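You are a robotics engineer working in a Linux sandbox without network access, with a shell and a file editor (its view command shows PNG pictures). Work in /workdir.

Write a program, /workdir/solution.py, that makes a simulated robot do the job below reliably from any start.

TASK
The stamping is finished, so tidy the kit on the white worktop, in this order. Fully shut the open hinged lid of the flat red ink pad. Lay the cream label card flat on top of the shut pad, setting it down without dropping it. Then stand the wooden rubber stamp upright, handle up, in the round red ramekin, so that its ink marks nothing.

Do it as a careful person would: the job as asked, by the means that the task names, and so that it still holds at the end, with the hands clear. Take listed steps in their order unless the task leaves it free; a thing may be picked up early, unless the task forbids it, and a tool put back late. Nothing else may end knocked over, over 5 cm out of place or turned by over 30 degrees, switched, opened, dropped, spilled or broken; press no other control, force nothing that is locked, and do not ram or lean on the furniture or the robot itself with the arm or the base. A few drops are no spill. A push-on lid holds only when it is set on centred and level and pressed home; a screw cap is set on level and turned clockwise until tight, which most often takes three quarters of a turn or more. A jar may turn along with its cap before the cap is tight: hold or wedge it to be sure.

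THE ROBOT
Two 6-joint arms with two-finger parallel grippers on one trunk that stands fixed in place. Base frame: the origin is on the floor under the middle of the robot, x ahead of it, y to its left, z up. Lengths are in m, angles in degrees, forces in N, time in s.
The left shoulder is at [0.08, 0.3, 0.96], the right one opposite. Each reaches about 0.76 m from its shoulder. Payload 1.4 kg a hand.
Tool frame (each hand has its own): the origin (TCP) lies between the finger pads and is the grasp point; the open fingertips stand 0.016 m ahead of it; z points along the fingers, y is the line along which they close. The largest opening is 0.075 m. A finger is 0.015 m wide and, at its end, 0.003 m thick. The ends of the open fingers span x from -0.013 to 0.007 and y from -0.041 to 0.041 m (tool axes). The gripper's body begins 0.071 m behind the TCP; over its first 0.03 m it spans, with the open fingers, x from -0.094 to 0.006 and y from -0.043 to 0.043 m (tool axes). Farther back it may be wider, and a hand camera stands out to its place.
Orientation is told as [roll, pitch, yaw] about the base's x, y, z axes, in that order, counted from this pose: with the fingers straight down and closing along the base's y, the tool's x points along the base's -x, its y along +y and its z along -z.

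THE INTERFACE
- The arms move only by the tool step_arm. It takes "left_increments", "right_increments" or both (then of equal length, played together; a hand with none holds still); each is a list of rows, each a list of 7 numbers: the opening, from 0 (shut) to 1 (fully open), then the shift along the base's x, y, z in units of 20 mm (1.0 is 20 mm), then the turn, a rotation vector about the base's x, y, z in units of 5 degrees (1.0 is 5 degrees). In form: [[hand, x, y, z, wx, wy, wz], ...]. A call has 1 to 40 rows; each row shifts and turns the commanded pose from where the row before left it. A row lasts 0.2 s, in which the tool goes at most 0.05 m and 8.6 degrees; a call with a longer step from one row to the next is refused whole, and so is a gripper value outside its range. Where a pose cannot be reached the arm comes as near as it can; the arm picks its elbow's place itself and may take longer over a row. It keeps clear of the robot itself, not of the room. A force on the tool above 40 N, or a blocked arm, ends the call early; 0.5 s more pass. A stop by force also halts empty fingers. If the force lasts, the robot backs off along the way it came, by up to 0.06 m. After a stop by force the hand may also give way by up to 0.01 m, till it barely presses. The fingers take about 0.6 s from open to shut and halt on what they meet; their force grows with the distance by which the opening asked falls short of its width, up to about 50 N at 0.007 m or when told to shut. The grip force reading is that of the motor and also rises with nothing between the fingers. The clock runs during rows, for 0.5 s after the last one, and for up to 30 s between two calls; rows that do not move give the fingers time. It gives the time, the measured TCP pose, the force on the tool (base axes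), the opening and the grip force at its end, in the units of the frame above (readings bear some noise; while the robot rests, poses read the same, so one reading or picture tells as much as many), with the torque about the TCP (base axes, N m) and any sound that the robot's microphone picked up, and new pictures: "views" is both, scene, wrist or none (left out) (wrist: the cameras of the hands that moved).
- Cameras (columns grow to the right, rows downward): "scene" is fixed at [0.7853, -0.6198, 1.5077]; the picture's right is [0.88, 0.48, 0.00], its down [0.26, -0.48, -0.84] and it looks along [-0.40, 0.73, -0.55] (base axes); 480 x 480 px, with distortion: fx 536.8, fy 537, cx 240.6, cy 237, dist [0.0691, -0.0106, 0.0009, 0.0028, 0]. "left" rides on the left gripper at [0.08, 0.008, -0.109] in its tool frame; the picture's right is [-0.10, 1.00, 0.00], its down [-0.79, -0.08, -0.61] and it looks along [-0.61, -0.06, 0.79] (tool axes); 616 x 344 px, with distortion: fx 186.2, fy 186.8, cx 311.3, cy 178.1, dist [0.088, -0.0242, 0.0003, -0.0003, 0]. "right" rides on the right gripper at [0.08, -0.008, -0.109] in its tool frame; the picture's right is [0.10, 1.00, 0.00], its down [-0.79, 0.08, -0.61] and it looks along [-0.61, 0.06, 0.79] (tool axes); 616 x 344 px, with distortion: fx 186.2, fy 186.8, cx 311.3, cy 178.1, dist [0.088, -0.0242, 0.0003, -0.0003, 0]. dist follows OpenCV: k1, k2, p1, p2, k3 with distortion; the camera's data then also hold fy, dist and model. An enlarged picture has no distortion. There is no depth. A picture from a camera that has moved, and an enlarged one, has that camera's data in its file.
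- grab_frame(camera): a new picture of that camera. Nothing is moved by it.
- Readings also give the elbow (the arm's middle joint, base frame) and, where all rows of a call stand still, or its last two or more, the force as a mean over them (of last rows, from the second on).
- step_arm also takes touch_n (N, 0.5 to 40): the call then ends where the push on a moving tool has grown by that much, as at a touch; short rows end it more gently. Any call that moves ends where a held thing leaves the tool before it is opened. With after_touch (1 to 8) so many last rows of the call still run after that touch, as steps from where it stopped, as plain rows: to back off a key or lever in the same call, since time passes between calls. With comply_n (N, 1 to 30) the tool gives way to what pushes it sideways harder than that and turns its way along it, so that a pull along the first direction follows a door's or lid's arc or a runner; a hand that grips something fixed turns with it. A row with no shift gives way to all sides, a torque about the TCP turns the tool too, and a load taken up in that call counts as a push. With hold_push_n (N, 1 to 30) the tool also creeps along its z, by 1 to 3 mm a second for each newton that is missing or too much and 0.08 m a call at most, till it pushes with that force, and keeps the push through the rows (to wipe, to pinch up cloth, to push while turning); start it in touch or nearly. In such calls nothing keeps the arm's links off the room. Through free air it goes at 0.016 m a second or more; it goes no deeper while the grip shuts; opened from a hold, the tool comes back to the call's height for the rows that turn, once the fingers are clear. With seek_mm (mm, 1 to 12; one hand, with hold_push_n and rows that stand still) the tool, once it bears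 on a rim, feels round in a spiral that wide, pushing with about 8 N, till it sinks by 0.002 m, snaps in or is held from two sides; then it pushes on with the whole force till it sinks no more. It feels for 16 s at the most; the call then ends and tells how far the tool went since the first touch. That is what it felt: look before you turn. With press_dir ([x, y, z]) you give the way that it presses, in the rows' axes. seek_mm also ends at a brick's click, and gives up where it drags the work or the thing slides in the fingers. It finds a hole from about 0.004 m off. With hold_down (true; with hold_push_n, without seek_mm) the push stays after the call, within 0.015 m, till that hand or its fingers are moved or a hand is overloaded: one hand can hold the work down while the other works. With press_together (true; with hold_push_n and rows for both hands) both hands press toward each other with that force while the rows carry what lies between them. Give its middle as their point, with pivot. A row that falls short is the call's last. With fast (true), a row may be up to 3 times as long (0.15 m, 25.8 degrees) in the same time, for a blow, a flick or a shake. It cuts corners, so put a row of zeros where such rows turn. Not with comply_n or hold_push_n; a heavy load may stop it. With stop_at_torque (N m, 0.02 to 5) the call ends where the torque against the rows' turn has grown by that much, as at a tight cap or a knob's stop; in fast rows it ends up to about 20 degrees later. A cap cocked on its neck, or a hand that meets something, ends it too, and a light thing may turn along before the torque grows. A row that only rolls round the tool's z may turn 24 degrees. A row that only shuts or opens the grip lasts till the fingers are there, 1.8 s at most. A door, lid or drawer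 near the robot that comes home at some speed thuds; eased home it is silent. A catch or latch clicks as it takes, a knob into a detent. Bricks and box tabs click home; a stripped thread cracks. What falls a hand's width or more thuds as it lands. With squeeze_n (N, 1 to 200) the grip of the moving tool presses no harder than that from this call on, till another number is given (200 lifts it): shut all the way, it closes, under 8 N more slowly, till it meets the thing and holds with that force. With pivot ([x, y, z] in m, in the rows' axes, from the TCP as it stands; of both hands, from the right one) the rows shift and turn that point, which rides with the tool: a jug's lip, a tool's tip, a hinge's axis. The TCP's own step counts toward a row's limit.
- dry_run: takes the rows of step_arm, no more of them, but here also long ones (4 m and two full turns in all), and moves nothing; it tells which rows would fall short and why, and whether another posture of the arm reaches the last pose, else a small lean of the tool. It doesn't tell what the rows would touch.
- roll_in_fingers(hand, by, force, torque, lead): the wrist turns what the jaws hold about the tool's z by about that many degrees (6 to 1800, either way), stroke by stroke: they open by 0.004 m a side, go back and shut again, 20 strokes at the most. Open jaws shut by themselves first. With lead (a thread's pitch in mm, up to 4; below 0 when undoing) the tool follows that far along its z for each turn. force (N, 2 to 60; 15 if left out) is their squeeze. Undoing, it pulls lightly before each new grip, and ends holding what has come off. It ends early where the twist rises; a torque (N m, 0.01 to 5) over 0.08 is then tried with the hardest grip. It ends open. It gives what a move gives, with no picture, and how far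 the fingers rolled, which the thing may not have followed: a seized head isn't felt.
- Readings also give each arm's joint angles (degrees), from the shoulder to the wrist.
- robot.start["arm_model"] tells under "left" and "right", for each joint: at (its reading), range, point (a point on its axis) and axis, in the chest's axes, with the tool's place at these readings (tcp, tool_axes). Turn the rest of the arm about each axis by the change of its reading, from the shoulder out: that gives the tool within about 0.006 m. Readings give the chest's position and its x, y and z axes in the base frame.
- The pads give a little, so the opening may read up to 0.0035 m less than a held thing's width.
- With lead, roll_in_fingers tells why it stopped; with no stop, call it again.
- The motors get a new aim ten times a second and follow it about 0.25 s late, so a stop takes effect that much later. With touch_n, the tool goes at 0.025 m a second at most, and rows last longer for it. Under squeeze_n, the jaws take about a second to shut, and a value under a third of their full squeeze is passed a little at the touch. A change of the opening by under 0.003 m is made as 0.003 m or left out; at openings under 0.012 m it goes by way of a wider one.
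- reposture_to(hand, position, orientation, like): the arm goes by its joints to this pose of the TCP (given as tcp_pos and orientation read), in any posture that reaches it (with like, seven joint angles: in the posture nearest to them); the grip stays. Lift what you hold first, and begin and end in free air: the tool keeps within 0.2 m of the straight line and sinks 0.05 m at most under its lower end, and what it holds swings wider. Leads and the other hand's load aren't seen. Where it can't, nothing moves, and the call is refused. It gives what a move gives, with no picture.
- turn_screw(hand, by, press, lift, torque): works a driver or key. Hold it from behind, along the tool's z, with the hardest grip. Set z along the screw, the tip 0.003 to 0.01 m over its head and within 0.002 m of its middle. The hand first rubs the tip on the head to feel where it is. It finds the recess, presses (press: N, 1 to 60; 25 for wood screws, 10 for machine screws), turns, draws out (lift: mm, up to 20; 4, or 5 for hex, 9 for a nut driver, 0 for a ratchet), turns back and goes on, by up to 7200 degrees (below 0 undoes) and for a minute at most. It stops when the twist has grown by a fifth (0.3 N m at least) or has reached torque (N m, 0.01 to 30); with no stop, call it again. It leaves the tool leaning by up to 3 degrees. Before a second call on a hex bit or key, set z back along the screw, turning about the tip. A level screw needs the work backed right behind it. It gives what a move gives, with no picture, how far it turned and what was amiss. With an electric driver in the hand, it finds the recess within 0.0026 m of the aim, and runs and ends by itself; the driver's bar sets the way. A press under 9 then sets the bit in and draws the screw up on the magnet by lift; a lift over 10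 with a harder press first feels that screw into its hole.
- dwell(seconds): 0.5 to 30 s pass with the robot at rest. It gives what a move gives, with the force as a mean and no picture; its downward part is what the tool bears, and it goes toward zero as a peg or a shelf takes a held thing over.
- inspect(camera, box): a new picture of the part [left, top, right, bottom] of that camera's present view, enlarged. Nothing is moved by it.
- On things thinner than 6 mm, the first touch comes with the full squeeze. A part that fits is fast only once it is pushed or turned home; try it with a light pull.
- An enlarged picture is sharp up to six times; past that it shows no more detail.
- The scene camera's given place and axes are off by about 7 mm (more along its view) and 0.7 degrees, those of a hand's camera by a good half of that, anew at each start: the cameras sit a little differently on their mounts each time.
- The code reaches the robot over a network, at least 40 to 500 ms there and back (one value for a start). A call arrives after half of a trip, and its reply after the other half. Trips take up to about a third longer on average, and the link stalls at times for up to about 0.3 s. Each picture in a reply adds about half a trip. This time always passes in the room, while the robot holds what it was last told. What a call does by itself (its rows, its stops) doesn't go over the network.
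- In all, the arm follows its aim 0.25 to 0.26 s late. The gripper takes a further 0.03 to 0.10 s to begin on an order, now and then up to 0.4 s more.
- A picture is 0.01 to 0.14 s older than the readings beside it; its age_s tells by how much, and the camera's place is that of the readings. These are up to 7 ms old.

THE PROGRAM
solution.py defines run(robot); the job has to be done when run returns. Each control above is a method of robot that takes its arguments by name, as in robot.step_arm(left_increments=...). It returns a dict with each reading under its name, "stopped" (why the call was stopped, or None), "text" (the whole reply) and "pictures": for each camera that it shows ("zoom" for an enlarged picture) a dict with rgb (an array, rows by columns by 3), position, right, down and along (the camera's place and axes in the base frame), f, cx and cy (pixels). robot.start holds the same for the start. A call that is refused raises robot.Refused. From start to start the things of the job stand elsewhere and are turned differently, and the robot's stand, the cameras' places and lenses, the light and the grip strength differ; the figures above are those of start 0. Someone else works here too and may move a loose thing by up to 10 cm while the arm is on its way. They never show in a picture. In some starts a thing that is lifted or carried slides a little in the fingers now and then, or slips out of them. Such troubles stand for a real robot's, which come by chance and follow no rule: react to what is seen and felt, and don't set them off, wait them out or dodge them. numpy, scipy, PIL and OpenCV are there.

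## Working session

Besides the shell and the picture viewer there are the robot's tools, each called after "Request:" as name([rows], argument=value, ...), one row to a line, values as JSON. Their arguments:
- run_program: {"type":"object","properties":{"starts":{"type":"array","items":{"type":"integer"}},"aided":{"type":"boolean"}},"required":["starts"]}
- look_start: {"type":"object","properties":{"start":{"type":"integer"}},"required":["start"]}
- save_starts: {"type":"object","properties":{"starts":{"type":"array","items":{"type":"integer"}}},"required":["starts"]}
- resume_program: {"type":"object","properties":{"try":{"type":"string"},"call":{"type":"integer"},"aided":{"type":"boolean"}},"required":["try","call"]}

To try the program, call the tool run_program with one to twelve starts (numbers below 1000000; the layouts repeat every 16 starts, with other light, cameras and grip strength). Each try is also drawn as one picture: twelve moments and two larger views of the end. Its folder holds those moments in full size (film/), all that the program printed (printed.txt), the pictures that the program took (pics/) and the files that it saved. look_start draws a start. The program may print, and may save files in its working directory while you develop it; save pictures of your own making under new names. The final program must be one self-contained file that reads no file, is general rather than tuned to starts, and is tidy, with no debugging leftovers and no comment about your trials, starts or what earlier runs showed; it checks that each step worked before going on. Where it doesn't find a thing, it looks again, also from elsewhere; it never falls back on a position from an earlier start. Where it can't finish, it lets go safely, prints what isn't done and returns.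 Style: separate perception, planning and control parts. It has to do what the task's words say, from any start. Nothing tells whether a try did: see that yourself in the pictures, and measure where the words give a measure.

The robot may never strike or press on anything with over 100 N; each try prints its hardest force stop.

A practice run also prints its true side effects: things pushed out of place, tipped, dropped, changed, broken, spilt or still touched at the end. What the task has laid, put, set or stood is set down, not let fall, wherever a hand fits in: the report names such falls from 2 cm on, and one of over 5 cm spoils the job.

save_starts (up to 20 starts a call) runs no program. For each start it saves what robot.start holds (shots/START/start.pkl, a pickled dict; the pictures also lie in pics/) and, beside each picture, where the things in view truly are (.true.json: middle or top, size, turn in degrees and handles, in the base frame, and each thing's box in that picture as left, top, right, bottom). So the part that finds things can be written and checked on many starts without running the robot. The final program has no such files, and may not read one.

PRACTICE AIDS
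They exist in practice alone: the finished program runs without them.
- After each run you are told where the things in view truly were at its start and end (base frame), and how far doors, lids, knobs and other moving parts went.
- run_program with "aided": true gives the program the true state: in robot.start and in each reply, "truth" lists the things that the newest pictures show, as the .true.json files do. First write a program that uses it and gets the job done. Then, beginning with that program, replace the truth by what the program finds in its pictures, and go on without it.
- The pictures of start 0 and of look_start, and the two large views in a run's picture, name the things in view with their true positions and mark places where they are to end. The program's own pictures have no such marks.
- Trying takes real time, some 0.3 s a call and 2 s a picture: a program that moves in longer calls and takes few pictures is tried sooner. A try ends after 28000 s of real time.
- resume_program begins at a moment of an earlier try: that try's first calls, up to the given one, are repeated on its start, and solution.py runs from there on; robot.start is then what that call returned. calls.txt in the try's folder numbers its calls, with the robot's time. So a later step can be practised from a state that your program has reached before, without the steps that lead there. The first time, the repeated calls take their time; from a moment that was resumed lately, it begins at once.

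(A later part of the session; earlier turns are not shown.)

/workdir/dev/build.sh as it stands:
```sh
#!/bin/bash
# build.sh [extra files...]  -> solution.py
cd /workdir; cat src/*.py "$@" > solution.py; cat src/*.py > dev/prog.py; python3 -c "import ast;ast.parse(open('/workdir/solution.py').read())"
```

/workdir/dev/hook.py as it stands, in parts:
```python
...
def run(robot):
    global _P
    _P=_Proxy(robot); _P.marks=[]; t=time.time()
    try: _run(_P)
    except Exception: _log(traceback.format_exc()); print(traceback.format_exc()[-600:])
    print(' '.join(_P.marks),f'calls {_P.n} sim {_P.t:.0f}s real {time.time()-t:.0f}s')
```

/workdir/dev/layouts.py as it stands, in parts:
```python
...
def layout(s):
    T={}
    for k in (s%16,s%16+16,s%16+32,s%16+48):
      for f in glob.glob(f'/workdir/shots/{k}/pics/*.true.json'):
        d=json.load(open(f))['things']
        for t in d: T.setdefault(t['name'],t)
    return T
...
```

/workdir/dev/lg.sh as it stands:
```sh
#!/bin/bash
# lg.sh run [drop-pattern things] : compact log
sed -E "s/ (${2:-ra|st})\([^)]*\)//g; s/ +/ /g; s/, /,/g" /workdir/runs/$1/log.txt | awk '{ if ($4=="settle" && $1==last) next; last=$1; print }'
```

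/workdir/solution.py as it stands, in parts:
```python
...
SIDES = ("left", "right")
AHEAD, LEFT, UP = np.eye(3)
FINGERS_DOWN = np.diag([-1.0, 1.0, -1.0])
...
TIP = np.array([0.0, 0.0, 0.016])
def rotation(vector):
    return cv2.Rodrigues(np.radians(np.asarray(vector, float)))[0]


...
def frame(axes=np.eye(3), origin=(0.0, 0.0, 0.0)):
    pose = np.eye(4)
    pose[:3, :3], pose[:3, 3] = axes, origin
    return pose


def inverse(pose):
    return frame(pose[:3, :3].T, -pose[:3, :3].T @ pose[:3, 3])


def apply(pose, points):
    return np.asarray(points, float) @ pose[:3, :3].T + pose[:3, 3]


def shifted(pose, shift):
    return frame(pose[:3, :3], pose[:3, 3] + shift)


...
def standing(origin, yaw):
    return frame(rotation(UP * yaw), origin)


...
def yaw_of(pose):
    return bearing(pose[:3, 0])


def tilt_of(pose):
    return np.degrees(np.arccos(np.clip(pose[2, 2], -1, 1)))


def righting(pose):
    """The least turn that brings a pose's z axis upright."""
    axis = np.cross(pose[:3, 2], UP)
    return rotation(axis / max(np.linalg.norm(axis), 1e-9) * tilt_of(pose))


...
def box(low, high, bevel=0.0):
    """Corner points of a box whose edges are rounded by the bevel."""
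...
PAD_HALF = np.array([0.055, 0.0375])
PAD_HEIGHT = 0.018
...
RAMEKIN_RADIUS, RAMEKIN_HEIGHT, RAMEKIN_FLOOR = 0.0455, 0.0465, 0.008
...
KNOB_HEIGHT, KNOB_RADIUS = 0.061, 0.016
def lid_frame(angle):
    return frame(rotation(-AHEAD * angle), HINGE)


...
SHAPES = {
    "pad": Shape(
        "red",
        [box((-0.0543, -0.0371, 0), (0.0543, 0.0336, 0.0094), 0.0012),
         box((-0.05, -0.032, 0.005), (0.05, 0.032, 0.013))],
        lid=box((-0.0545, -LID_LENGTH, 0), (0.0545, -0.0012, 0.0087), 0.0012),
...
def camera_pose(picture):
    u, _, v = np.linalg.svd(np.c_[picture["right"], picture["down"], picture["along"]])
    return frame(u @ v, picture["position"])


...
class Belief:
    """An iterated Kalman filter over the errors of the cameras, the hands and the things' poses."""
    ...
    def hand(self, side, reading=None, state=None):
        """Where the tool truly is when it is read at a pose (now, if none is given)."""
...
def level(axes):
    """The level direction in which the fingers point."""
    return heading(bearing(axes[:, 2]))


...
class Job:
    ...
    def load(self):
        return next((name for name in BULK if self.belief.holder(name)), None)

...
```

Request:
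run_program(starts=[2,4,9,10], aided=true)

```text
start 2: the program ran to its end; ended at 2 s after 1 calls; force stops 0; side effects: none; picture: runs/011_start2/film.png
truly, at the start (base frame, m): ink pad lid middle [0.378, 0.134, 0.955], turned to 92.2 degrees (shut 0.0, open 180.0); label card middle [0.457, 0.034, 0.911], turned 84.0 degrees; ink pad middle [0.418, 0.147, 0.917], turned 108.0 degrees; rubber stamp middle [0.444, 0.368, 0.949], turned -107.0 degrees; ramekin middle [0.566, 0.29, 0.933], turned -158.0 degrees; sponge middle [0.49, -0.445, 0.926]; dish cloth middle [0.486, -0.231, 0.911], its own corners [[0.331, -0.072, 0.911], [0.328, -0.375, 0.911], [0.632, -0.383, 0.911], [0.634, -0.081, 0.911]], 100% lying open; kraft soap box middle [0.71, 0.33, 0.926], turned -90.0 degrees; top drawer middle [0.574, 0.067, 0.786], slid to 0.0 (shut 0.0, open 0.475); kraft soap box middle [0.71, 0.18, 0.926], turned -90.0 degrees
truly, at the end (base frame, m): ink pad lid middle [0.378, 0.134, 0.955], turned to 92.2 degrees (shut 0.0, open 180.0); label card middle [0.457, 0.034, 0.911], turned 84.0 degrees; ink pad middle [0.418, 0.147, 0.917], turned 108.0 degrees; rubber stamp middle [0.444, 0.368, 0.949], turned -107.0 degrees; ramekin middle [0.566, 0.29, 0.933], turned -158.0 degrees; sponge middle [0.49, -0.445, 0.926]; dish cloth middle [0.486, -0.231, 0.911], its own corners [[0.331, -0.072, 0.911], [0.328, -0.375, 0.911], [0.632, -0.383, 0.911], [0.634, -0.081, 0.911]], 100% lying open; kraft soap box middle [0.71, 0.33, 0.926], turned -90.0 degrees; kraft soap box middle [0.71, 0.18, 0.926], turned -90.0 degrees; goat milk soap bar middle [0.661, 0.565, 0.929], turned -87.0 degrees
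truly, parts that move: ink pad lid turns from 0 (shut) to 180 (open) degrees: 92.2 at the start, 92.2 to 92.2 on the way, 92.2 at the end; top drawer slides from 0 (shut) to 475 (open) mm: 0 at the start, 0 to 0 on the way, 0 at the end
P)
         ~~~~^^^^
  File "solution.py", line 1890, in run
    step()
    ~~~~^^
  File "solution.py", line 1558, in survey
    arm.glide(shifted(arm.pose, (-0.025, 0, 0.13)), step=0.03)
    ~~~~~~~~~^^^^^^^^^^^^^^^^^^^^^^^^^^^^^^^^^^^^^^^^^^^^^^^^^
  File "solution.py", line 1930, in g
    r=f(self,*a,**k); post(self,r,a,k); return r
                      ~~~~^^^^^^^^^^^^
  File "solution.py", line 1950, in post
    e=untwist(inverse(self._target_pose())@self.pose); e=self.pose[:3,:3]@e[3:]
                      ^^^^^^^^^^^^^^^^^
AttributeError: 'Arm' object has no attribute '_target_pose'

 calls 1 sim 2s real 2s

start 4: the program ran to its end; ended at 2 s after 1 calls; force stops 0; side effects: none; picture: runs/011_start4/film.png
truly, at the start (base frame, m): ink pad lid middle [0.596, 0.023, 0.955], turned to 92.2 degrees (shut 0.0, open 180.0); label card middle [0.448, -0.02, 0.911], turned -3.0 degrees; ink pad middle [0.638, 0.017, 0.917], turned 83.0 degrees; rubber stamp middle [0.499, 0.401, 0.949], turned -17.0 degrees; ramekin middle [0.603, 0.348, 0.933], turned 179.0 degrees; dish cloth middle [0.536, -0.231, 0.911], its own corners [[0.381, -0.072, 0.911], [0.378, -0.375, 0.911], [0.682, -0.383, 0.911], [0.684, -0.081, 0.911]], 100% lying open; sponge middle [0.54, -0.445, 0.926]; top drawer middle [0.624, 0.067, 0.786], slid to 0.0 (shut 0.0, open 0.475)
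truly, at the end (base frame, m): ink pad lid middle [0.596, 0.023, 0.955], turned to 92.2 degrees (shut 0.0, open 180.0); label card middle [0.448, -0.02, 0.911], turned -3.0 degrees; ink pad middle [0.638, 0.017, 0.917], turned 83.0 degrees; rubber stamp middle [0.499, 0.401, 0.949], turned -17.0 degrees; ramekin middle [0.603, 0.348, 0.933], turned 179.0 degrees; dish cloth middle [0.536, -0.231, 0.911], its own corners [[0.381, -0.072, 0.911], [0.378, -0.375, 0.911], [0.682, -0.383, 0.911], [0.684, -0.081, 0.911]], 100% lying open; sponge middle [0.54, -0.445, 0.926]
truly, parts that move: ink pad lid turns from 0 (shut) to 180 (open) degrees: 92.2 at the start, 92.2 to 92.2 on the way, 92.2 at the end; top drawer slides from 0 (shut) to 475 (open) mm: 0 at the start, 0 to 0 on the way, 0 at the end
P)
         ~~~~^^^^
  File "solution.py", line 1890, in run
    step()
    ~~~~^^
  File "solution.py", line 1558, in survey
    arm.glide(shifted(arm.pose, (-0.025, 0, 0.13)), step=0.03)
    ~~~~~~~~~^^^^^^^^^^^^^^^^^^^^^^^^^^^^^^^^^^^^^^^^^^^^^^^^^
  File "solution.py", line 1930, in g
    r=f(self,*a,**k); post(self,r,a,k); return r
                      ~~~~^^^^^^^^^^^^
  File "solution.py", line 1950, in post
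    e=untwist(inverse(self._target_pose())@self.pose); e=self.pose[:3,:3]@e[3:]
                      ^^^^^^^^^^^^^^^^^
AttributeError: 'Arm' object has no attribute '_target_pose'

 calls 1 sim 2s real 1s

start 9: the program ran to its end; ended at 2 s after 1 calls; force stops 0; side effects: none; picture: runs/011_start9/film.png
truly, at the start (base frame, m): ink pad lid middle [0.521, 0.083, 0.955], turned to 92.2 degrees (shut 0.0, open 180.0); label card middle [0.538, -0.025, 0.911], turned 38.0 degrees; ink pad middle [0.526, 0.125, 0.917], turned 174.0 degrees; rubber stamp middle [0.414, 0.187, 0.949], turned 179.0 degrees; ramekin middle [0.467, 0.304, 0.933], turned -135.0 degrees; dish cloth middle [0.536, -0.281, 0.911], its own corners [[0.381, -0.122, 0.911], [0.378, -0.425, 0.911], [0.682, -0.433, 0.911], [0.684, -0.131, 0.911]], 100% lying open; sponge middle [0.54, -0.495, 0.926]; top drawer middle [0.624, 0.017, 0.786], slid to 0.0 (shut 0.0, open 0.475)
truly, at the end (base frame, m): ink pad lid middle [0.521, 0.083, 0.955], turned to 92.2 degrees (shut 0.0, open 180.0); label card middle [0.538, -0.025, 0.911], turned 38.0 degrees; ink pad middle [0.526, 0.125, 0.917], turned 174.0 degrees; rubber stamp middle [0.414, 0.187, 0.949], turned 179.0 degrees; ramekin middle [0.467, 0.304, 0.933], turned -135.0 degrees; dish cloth middle [0.536, -0.281, 0.911], its own corners [[0.381, -0.122, 0.911], [0.378, -0.425, 0.911], [0.682, -0.433, 0.911], [0.684, -0.131, 0.911]], 100% lying open; sponge middle [0.54, -0.495, 0.926]
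truly, parts that move: ink pad lid turns from 0 (shut) to 180 (open) degrees: 92.2 at the start, 92.2 to 92.2 on the way, 92.2 at the end; top drawer slides from 0 (shut) to 475 (open) mm: 0 at the start, 0 to 0 on the way, 0 at the end
P)
         ~~~~^^^^
  File "solution.py", line 1890, in run
    step()
    ~~~~^^
  File "solution.py", line 1558, in survey
    arm.glide(shifted(arm.pose, (-0.025, 0, 0.13)), step=0.03)
    ~~~~~~~~~^^^^^^^^^^^^^^^^^^^^^^^^^^^^^^^^^^^^^^^^^^^^^^^^^
  File "solution.py", line 1930, in g
    r=f(self,*a,**k); post(self,r,a,k); return r
                      ~~~~^^^^^^^^^^^^
  File "solution.py", line 1950, in post
    e=untwist(inverse(self._target_pose())@self.pose); e=self.pose[:3,:3]@e[3:]
                      ^^^^^^^^^^^^^^^^^
AttributeError: 'Arm' object has no attribute '_target_pose'

 calls 1 sim 2s real 1s

start 10: the program ran to its end; ended at 2 s after 1 calls; force stops 0; side effects: none; picture: runs/011_start10/film.png
truly, at the start (base frame, m): ink pad lid middle [0.615, 0.185, 0.955], turned to 92.2 degrees (shut 0.0, open 180.0); label card middle [0.437, 0.064, 0.911], turned -145.0 degrees; ink pad middle [0.609, 0.143, 0.917], turned -8.0 degrees; rubber stamp middle [0.423, 0.186, 0.949], turned 69.0 degrees; ramekin middle [0.474, 0.387, 0.933], turned 100.0 degrees; dish cloth middle [0.536, -0.231, 0.911], its own corners [[0.381, -0.072, 0.911], [0.378, -0.375, 0.911], [0.682, -0.383, 0.911], [0.684, -0.081, 0.911]], 100% lying open; sponge middle [0.54, -0.445, 0.926]; top drawer middle [0.624, 0.067, 0.786], slid to 0.0 (shut 0.0, open 0.475)
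truly, at the end (base frame, m): ink pad lid middle [0.615, 0.185, 0.955], turned to 92.2 degrees (shut 0.0, open 180.0); label card middle [0.437, 0.064, 0.911], turned -145.0 degrees; ink pad middle [0.609, 0.143, 0.917], turned -8.0 degrees; rubber stamp middle [0.423, 0.186, 0.949], turned 69.0 degrees; ramekin middle [0.474, 0.387, 0.933], turned 100.0 degrees; dish cloth middle [0.536, -0.231, 0.911], its own corners [[0.381, -0.072, 0.911], [0.378, -0.375, 0.911], [0.682, -0.383, 0.911], [0.684, -0.081, 0.911]], 100% lying open; sponge middle [0.54, -0.445, 0.926]
truly, parts that move: ink pad lid turns from 0 (shut) to 180 (open) degrees: 92.2 at the start, 92.2 to 92.2 on the way, 92.2 at the end; top drawer slides from 0 (shut) to 475 (open) mm: 0 at the start, 0 to 0 on the way, 0 at the end
P)
         ~~~~^^^^
  File "solution.py", line 1890, in run
    step()
    ~~~~^^
  File "solution.py", line 1558, in survey
    arm.glide(shifted(arm.pose, (-0.025, 0, 0.13)), step=0.03)
    ~~~~~~~~~^^^^^^^^^^^^^^^^^^^^^^^^^^^^^^^^^^^^^^^^^^^^^^^^^
  File "solution.py", line 1930, in g
    r=f(self,*a,**k); post(self,r,a,k); return r
                      ~~~~^^^^^^^^^^^^
  File "solution.py", line 1950, in post
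    e=untwist(inverse(self._target_pose())@self.pose); e=self.pose[:3,:3]@e[3:]
                      ^^^^^^^^^^^^^^^^^
AttributeError: 'Arm' object has no attribute '_target_pose'

 calls 1 sim 2s real 1s
```

```bash
cd /workdir && sed -i 's/self._target_pose()/self.aimed/' dev/hook.py
cat > dev/mock.py <<'EOF'
"""Crude offline stand-in: perfect arms, flat-shaded pictures, scripted physics. Smoke tests only."""
import sys,os,pickle,importlib.util,time; sys.path.insert(0,'/workdir/dev')
import numpy as np, cv2
from layouts import layout
spec=importlib.util.spec_from_file_location('solution','/workdir/solution.py'); S=importlib.util.module_from_spec(spec); sys.modules['solution']=S; spec.loader.exec_module(S)
globals().update({k:v for k,v in vars(S).items() if not k.startswith('_')})
NAMES={'pad':'ink pad','ramekin':'ramekin','stamp':'rubber stamp','card':'label card'}
COL={'pad':(150,45,45),'ramekin':(160,35,35),'stamp':(165,120,75),'card':(215,205,175)}
class Mock:
    class Refused(Exception): pass
    def __init__(s,n,events=None):
        s.start=pickle.load(open(f'/workdir/shots/{n}/start.pkl','rb')); T=layout(n); b=Belief(s.start); s.mounts=b.mounts; s.hand=dict(b.readings)
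        s.P={k:standing((*T[m]['centre'][:2],.91),T[m]['yaw']) for k,m in NAMES.items()}; s.lid=92.2; s.edge=T['top drawer']['handles'][0][0]
        s.w={k:.075 for k in SIDES}; s.held=None; s.t=0; s.events=events or (lambda s:None); s.stop=None
    def step_arm(s,**kw):
        side='left' if 'left_increments' in kw else 'right'; heard=None; s.stop=None; rows=kw[side+'_increments']; assert 1<=len(rows)<=40
        for r in rows:
            assert 0<=r[0]<=1 and np.linalg.norm(r[1:4])*.02<=.05 and np.linalg.norm(r[4:])*5<=8.6,r
            old=s.hand[side]; h=s.hand[side]=frame(rotation(np.array(r[4:])*5)@old[:3,:3],old[:3,3]+np.array(r[1:4])*.02); s.t+=.2
            tip=apply(h,TIP); w=r[0]*.075; loc=apply(inverse(s.P['pad']),tip)
            if w<.002 and not s.held:
                if s.lid>20 and abs(loc[0])<.06 and -.03<loc[1]<.01 and loc[2]<.07: s.lid=3.6
                if 0<s.lid<20 and (abs(loc[:2])<PAD_HALF+.01).all() and loc[2]<.018: s.lid=0; heard='click'
                c=s.P['card'][:3,3]
                if tip[2]<c[2]+.002 and c[2]<.915 and np.linalg.norm(tip[:2]-c[:2])<.05 and apply(old,TIP)[2]<c[2]-.003 and abs(h[2,3]-old[2,3])<.002: s.P['card']=shifted(s.P['card'],(h-old)[:3,3]*(1,1,0))
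                if s.w[side]>=.002 and abs(h[2,1])>.8 and np.linalg.norm(tip-c)<.05:
                    f=level(h[:3,:3]); R=rotation(np.cross(UP,f)*20)@s.P['card'][:3,:3]; s.held=('card',side,inverse(h)@frame(R,tip+h[:3,2]*((c-tip)@f+.006)),.0008)
            if w<.03 and not s.held and np.linalg.norm(h[:3,3]-apply(s.P['stamp'],UP*KNOB_HEIGHT))<.012: s.held=('stamp',side,inverse(h)@s.P['stamp'],.0297)
            if s.held and s.held[1]==side:
                n,_,g,ww=s.held; s.P[n]=h@g
                if w>ww+.003: s.drop()
                else: w=ww
            s.w[side]=w; s.events(s)
            if s.stop: break
        s.t+=.5; out={'stopped':s.stop,'time_s':s.t,'heard':heard,'truth':s.truth()}
        for k in SIDES:
            out[k+'_tcp_pos']=s.hand[k][:3,3]; out[k+'_orientation']=Rotation.from_matrix(s.hand[k][:3,:3]@FINGERS_DOWN).as_euler('xyz',degrees=True); out[k+'_grip_width']=s.w[k]
        return out
    def drop(s):
        n=s.held[0]; p=s.P[n]; p=frame(righting(p)@p[:3,:3],p[:3,3]); s.w[s.held[1]]=0; s.held=None; z=.91
        if n=='card' and (abs(apply(inverse(s.P['pad']),p[:3,3])[:2])<PAD_HALF).all(): z+=PAD_HEIGHT
        if n=='stamp' and np.linalg.norm((p-s.P['ramekin'])[:2,3])<.02: z+=RAMEKIN_FLOOR
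        s.P[n]=standing((*p[:2,3],z),yaw_of(p))
    def truth(s):
        return [dict(name=m,centre=s.P[k][:3,3],foot_top_z=[s.P[k][2,3]],yaw=yaw_of(s.P[k]),tilt=tilt_of(s.P[k])) for k,m in NAMES.items()]+[dict(name='ink pad lid',now=s.lid)]
    def picture(s,cam,box_=None):
        p=s.start['pictures'][cam]; C=camera_pose(p) if cam=='scene' else s.hand[cam]@s.mounts[cam]; H,W=p['rgb'].shape[:2]; f,cx,cy=p['f'],p['cx'],p['cy']
        if box_: k=W/(box_[2]-box_[0]); f,cx,cy=f*k,(cx-box_[0])*k,(cy-box_[1])*k
        im=np.full((H*2,W*2,3),90,np.uint8); Ci=inverse(C)
        def fill(pts,col):
            q=apply(Ci,pts)
            if q[:,2].min()>.01: cv2.fillConvexPoly(im,cv2.convexHull((((q[:,:2]/q[:,2:]*f+(cx,cy))*2+.5)*16).clip(-2e5,2e5).astype(np.int32)),col,cv2.LINE_8,4)
        for x in np.arange(s.edge,s.edge+.5,.05):
            for y in np.arange(-.5,.7,.1): fill(box((x,y,.91),(x+.05,y+.1,.91)),(205,205,205))
        for n in sorted(s.P,key=lambda n:(s.P[n][2,3]>.915 if n!='card' or s.P[n][2,3]>.915 else -1,-np.linalg.norm(s.P[n][:3,3]-C[:3,3]))):
            sh=SHAPES[n]
            for k,x in enumerate(sh.solids+([apply(lid_frame(s.lid),sh.lid)] if n=='pad' else [])):
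                if not(n=='stamp' and k==0 and .915<s.P[n][2,3]<.94): fill(apply(s.P[n],x),COL[n])
            if n=='ramekin': fill(apply(s.P[n],sh.hole),(170,170,170))
        for k in SIDES:
            for sense,x in zip((1,-1),SHAPES['fingers'].solids): fill(apply(s.hand[k],x+(0,sense*(s.w[k]-.075)/2,0)),(45,45,45))
        return dict(rgb=cv2.resize(im,(W,H),interpolation=cv2.INTER_AREA),position=C[:3,3],right=C[:3,0],down=C[:3,1],along=C[:3,2],f=f,cx=cx,cy=cy)
    def grab_frame(s,camera): return {'pictures':{camera:s.picture(camera)}}
    def inspect(s,camera,box): return {'pictures':{'zoom':s.picture(camera,box)}}
def go(n,events=None):
    os.makedirs('/tmp/mock',exist_ok=True); os.chdir('/tmp/mock'); os.system('rm -f /tmp/mock/*')
    m=Mock(n,events); S.run(m)
    print('   card',(apply(inverse(m.P['pad']),m.P['card'][:3,3])*1000).round(),'stamp',((m.P['stamp']-m.P['ramekin'])[:3,3]*1000).round(),'lid',m.lid)
if __name__=='__main__':
    for n in map(int,sys.argv[1:]): go(n)
EOF
dev/build.sh dev/hook.py; time python3 dev/mock.py 2 4
```

```text
Done: the pad is shut, the card lies on it and the stamp stands in the ramekin.
tip14 press22 drag30 drag40 pinch49 put57 grasp67 put77 review92 calls 98 sim 109s real 14s
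   card [ 0. -6. 18.] stamp [ 1. -0.  8.] lid 0
Done: the pad is shut, the card lies on it and the stamp stands in the ramekin.
tip14 press23 drag31 pinch40 put48 grasp58 put67 review82 calls 88 sim 95s real 12s
   card [-5. -7. 18.] stamp [5. 0. 8.] lid 0
real	0m26.824s
user	0m26.585s
sys	0m0.619s
```

Request:
run_program(starts=[2,4,9,10], aided=true)

```text
start 2: the program ran to its end; ended at 29 s after 16 calls; force stops 0; side effects: none; picture: runs/012_start2/film.png
truly, at the start (base frame, m): ink pad lid middle [0.378, 0.134, 0.955], turned to 92.2 degrees (shut 0.0, open 180.0); label card middle [0.457, 0.034, 0.911], turned 84.0 degrees; ink pad middle [0.418, 0.147, 0.917], turned 108.0 degrees; rubber stamp middle [0.444, 0.368, 0.949], turned -107.0 degrees; ramekin middle [0.566, 0.29, 0.933], turned -158.0 degrees; sponge middle [0.49, -0.445, 0.926]; dish cloth middle [0.486, -0.231, 0.911], its own corners [[0.331, -0.072, 0.911], [0.328, -0.375, 0.911], [0.632, -0.383, 0.911], [0.634, -0.081, 0.911]], 100% lying open; kraft soap box middle [0.71, 0.33, 0.926], turned -90.0 degrees; top drawer middle [0.574, 0.067, 0.786], slid to 0.0 (shut 0.0, open 0.475); kraft soap box middle [0.71, 0.18, 0.926], turned -90.0 degrees
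truly, at the end (base frame, m): ink pad lid middle [0.378, 0.134, 0.955], turned to 92.2 degrees (shut 0.0, open 180.0); label card middle [0.457, 0.034, 0.911], turned 84.0 degrees; ink pad middle [0.418, 0.147, 0.917], turned 108.0 degrees; rubber stamp middle [0.444, 0.368, 0.949], turned -107.0 degrees; ramekin middle [0.566, 0.29, 0.933], turned -158.0 degrees; dish cloth middle [0.486, -0.231, 0.911], its own corners [[0.331, -0.072, 0.911], [0.328, -0.375, 0.911], [0.632, -0.383, 0.911], [0.634, -0.081, 0.911]], 100% lying open; sponge middle [0.49, -0.445, 0.926]
truly, parts that move: ink pad lid turns from 0 (shut) to 180 (open) degrees: 92.2 at the start, 92.2 to 92.2 on the way, 92.2 at the end; top drawer slides from 0 (shut) to 475 (open) mm: 0 at the start, 0 to 0 on the way, 0 at the end; kettle switch turns from 0 (shut) to 14 (open) degrees: 0 at the start, 0 to 0 on the way, 0 at the end
Not done: shut the ink pad; lay the card on the pad; stand the stamp in the ramekin; see that it all holds (no hand has the reach and the room to press the lid).
press13 calls 16 sim 29s real 42s

start 4: the program ran to its end; ended at 176 s after 122 calls; force stops 0; side effects: none; picture: runs/012_start4/film.png
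truly, at the start (base frame, m): ink pad lid middle [0.596, 0.023, 0.955], turned to 92.2 degrees (shut 0.0, open 180.0); label card middle [0.448, -0.02, 0.911], turned -3.0 degrees; ink pad middle [0.638, 0.017, 0.917], turned 83.0 degrees; rubber stamp middle [0.499, 0.401, 0.949], turned -17.0 degrees; ramekin middle [0.603, 0.348, 0.933], turned 179.0 degrees; dish cloth middle [0.536, -0.231, 0.911], its own corners [[0.381, -0.072, 0.911], [0.378, -0.375, 0.911], [0.682, -0.383, 0.911], [0.684, -0.081, 0.911]], 100% lying open; sponge middle [0.54, -0.445, 0.926]; top drawer middle [0.624, 0.067, 0.786], slid to 0.0 (shut 0.0, open 0.475)
truly, at the end (base frame, m): ink pad lid middle [0.633, 0.015, 0.925], turned to 0.0 degrees (shut 0.0, open 180.0); label card middle [0.619, 0.029, 0.928], turned 61.0 degrees; ink pad middle [0.633, 0.015, 0.917], turned 83.0 degrees; rubber stamp middle [0.599, 0.346, 0.957], turned -24.0 degrees; ramekin middle [0.603, 0.348, 0.933], turned 179.0 degrees; dish cloth middle [0.536, -0.231, 0.911], its own corners [[0.381, -0.072, 0.911], [0.378, -0.375, 0.911], [0.682, -0.383, 0.911], [0.684, -0.081, 0.911]], 100% lying open; sponge middle [0.54, -0.445, 0.926]
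truly, parts that move: ink pad lid turns from 0 (shut) to 180 (open) degrees: 92.2 at the start, -0 to 92.2 on the way, 0 at the end; top drawer slides from 0 (shut) to 475 (open) mm: 0 at the start, 0 to 0 on the way, 0 at the end; kettle switch turns from 0 (shut) to 14 (open) degrees: 0 at the start, 0 to 0 on the way, 0 at the end; second drawer slides from 0 (shut) to 475 (open) mm: 0 at the start, 0 to 0 on the way, 0 at the end; kettle lid turns from 0 (shut) to 82 (open) degrees: -0 at the start, -0 to -0 on the way, -0 at the end
Done: the pad is shut, the card lies on it and the stamp stands in the ramekin.
tip20 press28 drag38 drag49 pinch59 put68 grasp82 put95 review112 calls 122 sim 176s real 306s

start 9: the program ran to its end; ended at 140 s after 88 calls; force stops 0; side effects: none; picture: runs/012_start9/film.png
truly, at the start (base frame, m): ink pad lid middle [0.521, 0.083, 0.955], turned to 92.2 degrees (shut 0.0, open 180.0); label card middle [0.538, -0.025, 0.911], turned 38.0 degrees; ink pad middle [0.526, 0.125, 0.917], turned 174.0 degrees; rubber stamp middle [0.414, 0.187, 0.949], turned 179.0 degrees; ramekin middle [0.467, 0.304, 0.933], turned -135.0 degrees; dish cloth middle [0.536, -0.281, 0.911], its own corners [[0.381, -0.122, 0.911], [0.378, -0.425, 0.911], [0.682, -0.433, 0.911], [0.684, -0.131, 0.911]], 100% lying open; sponge middle [0.54, -0.495, 0.926]; top drawer middle [0.624, 0.017, 0.786], slid to 0.0 (shut 0.0, open 0.475)
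truly, at the end (base frame, m): ink pad lid middle [0.512, 0.113, 0.925], turned to 0.0 degrees (shut 0.0, open 180.0); label card middle [0.52, 0.1, 0.928], turned 14.0 degrees; ink pad middle [0.512, 0.112, 0.917], turned 173.0 degrees; rubber stamp middle [0.411, 0.195, 0.949], turned -179.0 degrees; ramekin middle [0.467, 0.304, 0.933], turned -135.0 degrees; dish cloth middle [0.536, -0.281, 0.911], its own corners [[0.381, -0.122, 0.911], [0.378, -0.425, 0.911], [0.682, -0.433, 0.911], [0.684, -0.131, 0.911]], 100% lying open
truly, parts that move: ink pad lid turns from 0 (shut) to 180 (open) degrees: 92.2 at the start, -0 to 92.2 on the way, 0 at the end; top drawer slides from 0 (shut) to 475 (open) mm: 0 at the start, 0 to 0 on the way, 0 at the end; kettle switch turns from 0 (shut) to 14 (open) degrees: 0 at the start, 0 to 0 on the way, 0 at the end; second drawer slides from 0 (shut) to 475 (open) mm: 0 at the start, 0 to 0 on the way, 0 at the end; kettle lid turns from 0 (shut) to 82 (open) degrees: -0 at the start, -0 to -0 on the way, -0 at the end; third drawer slides from 0 (shut) to 475 (open) mm: 0 at the start, 0 to 0 on the way, 0 at the end
Not done: stand the stamp in the ramekin; see that it all holds (no hand has the reach and the room to move the stamp into the ramekin).
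tip13 press21 drag31 drag43 pinch54 put67 grasp85 calls 88 sim 140s real 241s

start 10: the program ran to its end; ended at 25 s after 16 calls; force stops 0; side effects: none; picture: runs/012_start10/film.png
truly, at the start (base frame, m): ink pad lid middle [0.615, 0.185, 0.955], turned to 92.2 degrees (shut 0.0, open 180.0); label card middle [0.437, 0.064, 0.911], turned -145.0 degrees; ink pad middle [0.609, 0.143, 0.917], turned -8.0 degrees; rubber stamp middle [0.423, 0.186, 0.949], turned 69.0 degrees; ramekin middle [0.474, 0.387, 0.933], turned 100.0 degrees; dish cloth middle [0.536, -0.231, 0.911], its own corners [[0.381, -0.072, 0.911], [0.378, -0.375, 0.911], [0.682, -0.383, 0.911], [0.684, -0.081, 0.911]], 100% lying open; sponge middle [0.54, -0.445, 0.926]; top drawer middle [0.624, 0.067, 0.786], slid to 0.0 (shut 0.0, open 0.475)
truly, at the end (base frame, m): ink pad lid middle [0.615, 0.185, 0.955], turned to 92.2 degrees (shut 0.0, open 180.0); label card middle [0.437, 0.064, 0.911], turned -145.0 degrees; ink pad middle [0.609, 0.143, 0.917], turned -8.0 degrees; rubber stamp middle [0.423, 0.186, 0.949], turned 69.0 degrees; ramekin middle [0.474, 0.387, 0.933], turned 100.0 degrees; dish cloth middle [0.536, -0.231, 0.911], its own corners [[0.381, -0.072, 0.911], [0.378, -0.375, 0.911], [0.682, -0.383, 0.911], [0.684, -0.081, 0.911]], 100% lying open; sponge middle [0.54, -0.445, 0.926]
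truly, parts that move: ink pad lid turns from 0 (shut) to 180 (open) degrees: 92.2 at the start, 92.2 to 92.2 on the way, 92.2 at the end; top drawer slides from 0 (shut) to 475 (open) mm: 0 at the start, 0 to 0 on the way, 0 at the end
Not done: shut the ink pad; lay the card on the pad; stand the stamp in the ramekin; see that it all holds (no hand has the reach and the room to push the lid).
tip13 calls 16 sim 25s real 31s
```

```bash
cd /workdir && for r in 2 10; do grep -E '^  v' runs/012_start$r/log.txt | cut -c1-200; done; dev/lg.sh 012_start9 'ra' | cut -c1-220 | tail -32; ls runs/012_start2/*.jpg
```

```text
  v007 sc saw -rs-e want prsce moved  E ra(575,275,-0,y5,t0) st(455,351,0,y74,t0) e336
  v008 le saw -rs-- want prsce moved  E ra(570,285,0,y5,t0) st(449,364,-0,y74,t0) e330
  v009 ri saw prs-- want prsce moved  E pa(588,288,0,y-28,t0) ra(568,287,0,y5,t0) st(447,365,-0,y73,t0) lid-7.6 e328
  v011 le saw -rs-- want prsce moved  E pa(586,288,0,y-28,t0) ra(567,287,0,y5,t0) st(445,366,-0,y73,t0) lid-7.6 e327
  v013 le saw ---ce want prsce moved  E pa(588,287,0,y-28,t0) ra(569,286,0,y5,t0) st(447,365,-0,y73,t0) ca(456,37,0,y84,t0) lid-7.6 e328
  v014 sc saw -rsce want  moved  E pa(588,289,0,y-28,t0) ra(568,288,0,y5,t0) st(447,366,-0,y73,t0) ca(458,33,-0,y84,t0) lid-7.6 e328
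  v015 ri saw -rsc- want  moved  E pa(589,289,0,y-28,t0) ra(569,288,0,y6,t0) st(448,367,-0,y73,t0) ca(459,32,0,y84,t0) lid-7.7 e330
  v007 sc saw p-s-e want prsce moved  E pa(607,127,-0,y-8,t0) st(422,171,-0,y68,t0) lid93.9 e376
  v008 le saw prsc- want prsce moved  E pa(608,140,0,y-8,t0) ra(586,144,-0,y4,t0) st(424,185,-0,y69,t0) ca(438,63,0,y36,t0) lid92.6 e378
  v009 ri saw p-s-- want prsce moved p E pa(617,151,0,y80,t0) ra(585,140,-0,y4,t0) st(423,181,-0,y69,t0) ca(437,59,0,y36,t0) lid61.1 e377
  v011 le saw prsc- want prsce moved p E pa(600,126,0,y-7,t0) ra(588,142,-0,y-22,t0) st(423,182,-0,y69,t0) ca(436,60,0,y35,t0) lid101.7 e377
  v013 le saw --sce want prsce moved p E pa(599,127,0,y-7,t0) ra(587,143,-0,y-22,t0) st(421,183,-0,y69,t0) ca(435,61,-0,y35,t0) lid101.7 e375
  v014 sc saw p-sce want  moved p E pa(606,138,0,y-8,t0) ra(587,143,-0,y-22,t0) st(421,183,-0,y69,t0) ca(435,61,0,y35,t0) lid94.0 e375
  v015 ri saw p-sc- want  moved p E pa(607,141,0,y-8,t0) ra(588,145,-0,y-22,t0) st(422,184,-0,y69,t0) ca(436,63,-0,y35,t0) lid92.7 e377
 52 82s r slide tip[401,-25,6] err[1.9,-0.6,0.6] w0.0 T pa(528,121,0,y174,t0) st(414,187,0,y179,t0) ca(393,-31,1,y34,t0) lid-0.0
 53 84s r glide tip[400,-25,58] err[-1.5,0.4,1.9] w0.0 T pa(528,121,0,y174,t0) st(414,187,0,y179,t0) ca(392,-31,1,y34,t0) lid0.0
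 v054 ri saw prsc- want c moved E pa(528,122,0,y173,t0) st(415,189,-0,y-2,t0) ca(391,-29,-0,y33,t0) lid0.0 e378
== pinch_card 54
 v055 sc saw prs-e want moved E pa(528,122,0,y173,t0) st(416,189,-0,y-2,t0) ca(391,-29,-0,y33,t0) lid-0.0 e378
 v056 le saw prsc- want moved E pa(527,120,0,y173,t0) st(415,189,-0,y-2,t0) ca(392,-29,-0,y33,t0) lid0.0 e378
 57 90s r travel tip[349,-50,94] err[-2.2,2.4,1.7] w62.1 T pa(528,121,0,y174,t0) st(414,187,0,y179,t0) ca(392,-31,1,y34,t0) lid0.0
 v058 ri saw prsc- want c moved E pa(526,119,1,y173,t0) st(415,188,-0,y-2,t0) ca(391,-31,-0,y33,t0) lid0.0 e377
 59 93s r glide tip[355,-52,22] err[0.2,-0.7,-1.5] w62.1 T pa(528,120,0,y174,t0) st(414,187,0,y179,t0) ca(392,-31,1,y34,t0) lid0.0
 60 94s r glide tip[372,-42,22] err[2.2,1.2,-1.1] w62.1 T pa(528,120,0,y174,t0) st(414,187,0,y179,t0) ca(392,-31,1,y34,t0) lid0.0
 61 96s r settle tip[371,-43,23] err[1.1,0.3,-0.7] w62.1 T pa(528,120,0,y174,t0) st(414,187,0,y179,t0) ca(392,-31,1,y34,t0) lid0.0
 62 97s r glide tip[377,-39,19] err[0.4,0.1,-3.7] w62.1 T pa(528,120,0,y174,t0) st(414,187,0,y179,t0) ca(392,-31,1,y34,t0) lid0.0
 66 102s r settle tip[377,-38,24] err[0.6,0.5,0.2] w62.1 T pa(528,120,0,y174,t0) st(414,187,0,y179,t0) ca(394,-30,2,y33,t1) lid0.0
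 67 106s r grip tip[378,-40,23] err[1.3,-0.5,-0.0] w0.6 T pa(527,119,0,y174,t0) st(414,187,0,y179,t0) ca(403,-27,16,y32,t20) lid0.0
== put_card 67
 68 108s r glide tip[402,-24,68] err[-0.4,-0.6,0.3] w0.6 T pa(527,119,0,y174,t0) st(414,187,0,y179,t0) ca(426,-12,58,y33,t20) lid0.0
 69 112s r glide tip[515,114,84] err[1.2,-1.7,0.6] w0.6 T pa(527,119,0,y174,t0) st(414,187,0,y179,t0) ca(537,121,68,y22,t35) lid0.0
 v070 ri saw p--c- want p moved E pa(526,119,0,y173,t0) st(415,187,-0,y-3,t0) ca(535,119,71,y23,t35) lid0.0 e377
 v071 sc saw p--c- want c moved E pa(527,118,0,y173,t0) st(415,187,-0,y-3,t0) ca(536,117,70,y22,t36) lid0.0 e377
 v072 le saw p--c- want c moved p E pa(534,111,0,y173,t0) st(414,187,-0,y-3,t0) ca(536,118,69,y22,t36) lid-0.1 e376
 73 115s r glide tip[520,109,63] err[0.5,-1.2,-2.1] w0.6 T pa(527,118,0,y174,t0) st(414,187,0,y179,t0) ca(541,118,48,y23,t36) lid0.0
 78 120s r settle tip[520,110,68] err[0.7,-0.2,2.1] w0.6 T pa(527,118,0,y174,t0) st(414,187,0,y179,t0) ca(542,119,52,y23,t35) lid0.0
 79 122s r glide tip[520,110,62] err[0.8,-0.5,2.4] w0.6 T pa(527,118,0,y174,t0) st(414,187,0,y179,t0) ca(542,119,46,y23,t35) lid0.0
 80 125s r grip tip[528,120,74] err[6.2,6.5,26.5] w59.4 T pa(527,118,0,y174,t0) st(411,195,0,y-179,t0) ca(540,123,38,y13,t27) lid0.0
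 81 131s r brush tip[464,90,86] err[2.3,0.7,3.0] w59.7 T pa(512,112,0,y173,t0) st(411,195,0,y-179,t0) ca(520,104,18,y16,t0) lid0.0
 v082 ri saw -r-c- want cp moved E pa(534,111,0,y173,t0) st(414,187,-0,y-3,t0) ca(518,101,18,y15,t0) lid-0.1 e377
 v083 sc saw pr-c- want cp moved p E pa(511,110,0,y172,t0) st(414,187,-0,y-2,t0) ca(519,101,18,y15,t0) lid-0.0 e377
 v085 ri saw pr-ce want cp moved E pa(512,110,0,y172,t0) st(414,187,-0,y-2,t0) ca(519,101,18,y15,t0) lid-0.0 e377
== grasp_stamp 85
 v086 sc saw pr-ce want moved E pa(512,111,0,y172,t0) st(414,187,-0,y-2,t0) ca(519,101,18,y15,t0) lid-0.0 e377
 v087 le saw prsc- want moved s E pa(514,107,0,y169,t0) st(412,195,-0,y-1,t0) ca(519,101,18,y14,t0) lid-0.1 e376
 88 140s r travel tip[309,-195,269] err[-1.4,0.0,10.3] w74.7 T pa(512,112,0,y173,t0) st(411,195,0,y-179,t0) ca(520,100,18,y14,t0) lid0.0
runs/012_start2/v007.jpg
runs/012_start2/v008.jpg
runs/012_start2/v009.jpg
runs/012_start2/v011.jpg
runs/012_start2/v013.jpg
runs/012_start2/v014.jpg
runs/012_start2/v015.jpg
```

```bash
cd /workdir && ls && wc -l src/*.py dev/*.py
```

```text
dev
pics
runs
shots
solution.py
src
start0
    20 src/00_head.py
   157 src/10_geometry.py
   132 src/20_shapes.py
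   222 src/22_view.py
   197 src/24_belief.py
   147 src/26_eyes.py
   471 src/30_planning.py
   149 src/40_control.py
   399 src/50_job.py
    18 dev/b2.py
    39 dev/base.py
    72 dev/bundle.py
    76 dev/core0.py
    61 dev/data.py
    21 dev/fing.py
    52 dev/fing2.py
    27 dev/fr.py
    15 dev/fr2.py
    72 dev/hook.py
    28 dev/kin.py
    44 dev/kin2.py
    30 dev/layouts.py
    70 dev/mock.py
     4 dev/only_stamp.py
    27 dev/p1.py
  1894 dev/prog.py
    13 dev/r1.py
     7 dev/rd.py
    13 dev/sheet.py
    17 dev/t1.py
     7 dev/t2.py
    13 dev/t3.py
    86 dev/t4.py
    16 dev/t5.py
    27 dev/t6.py
    29 dev/vis.py
  4672 total
```

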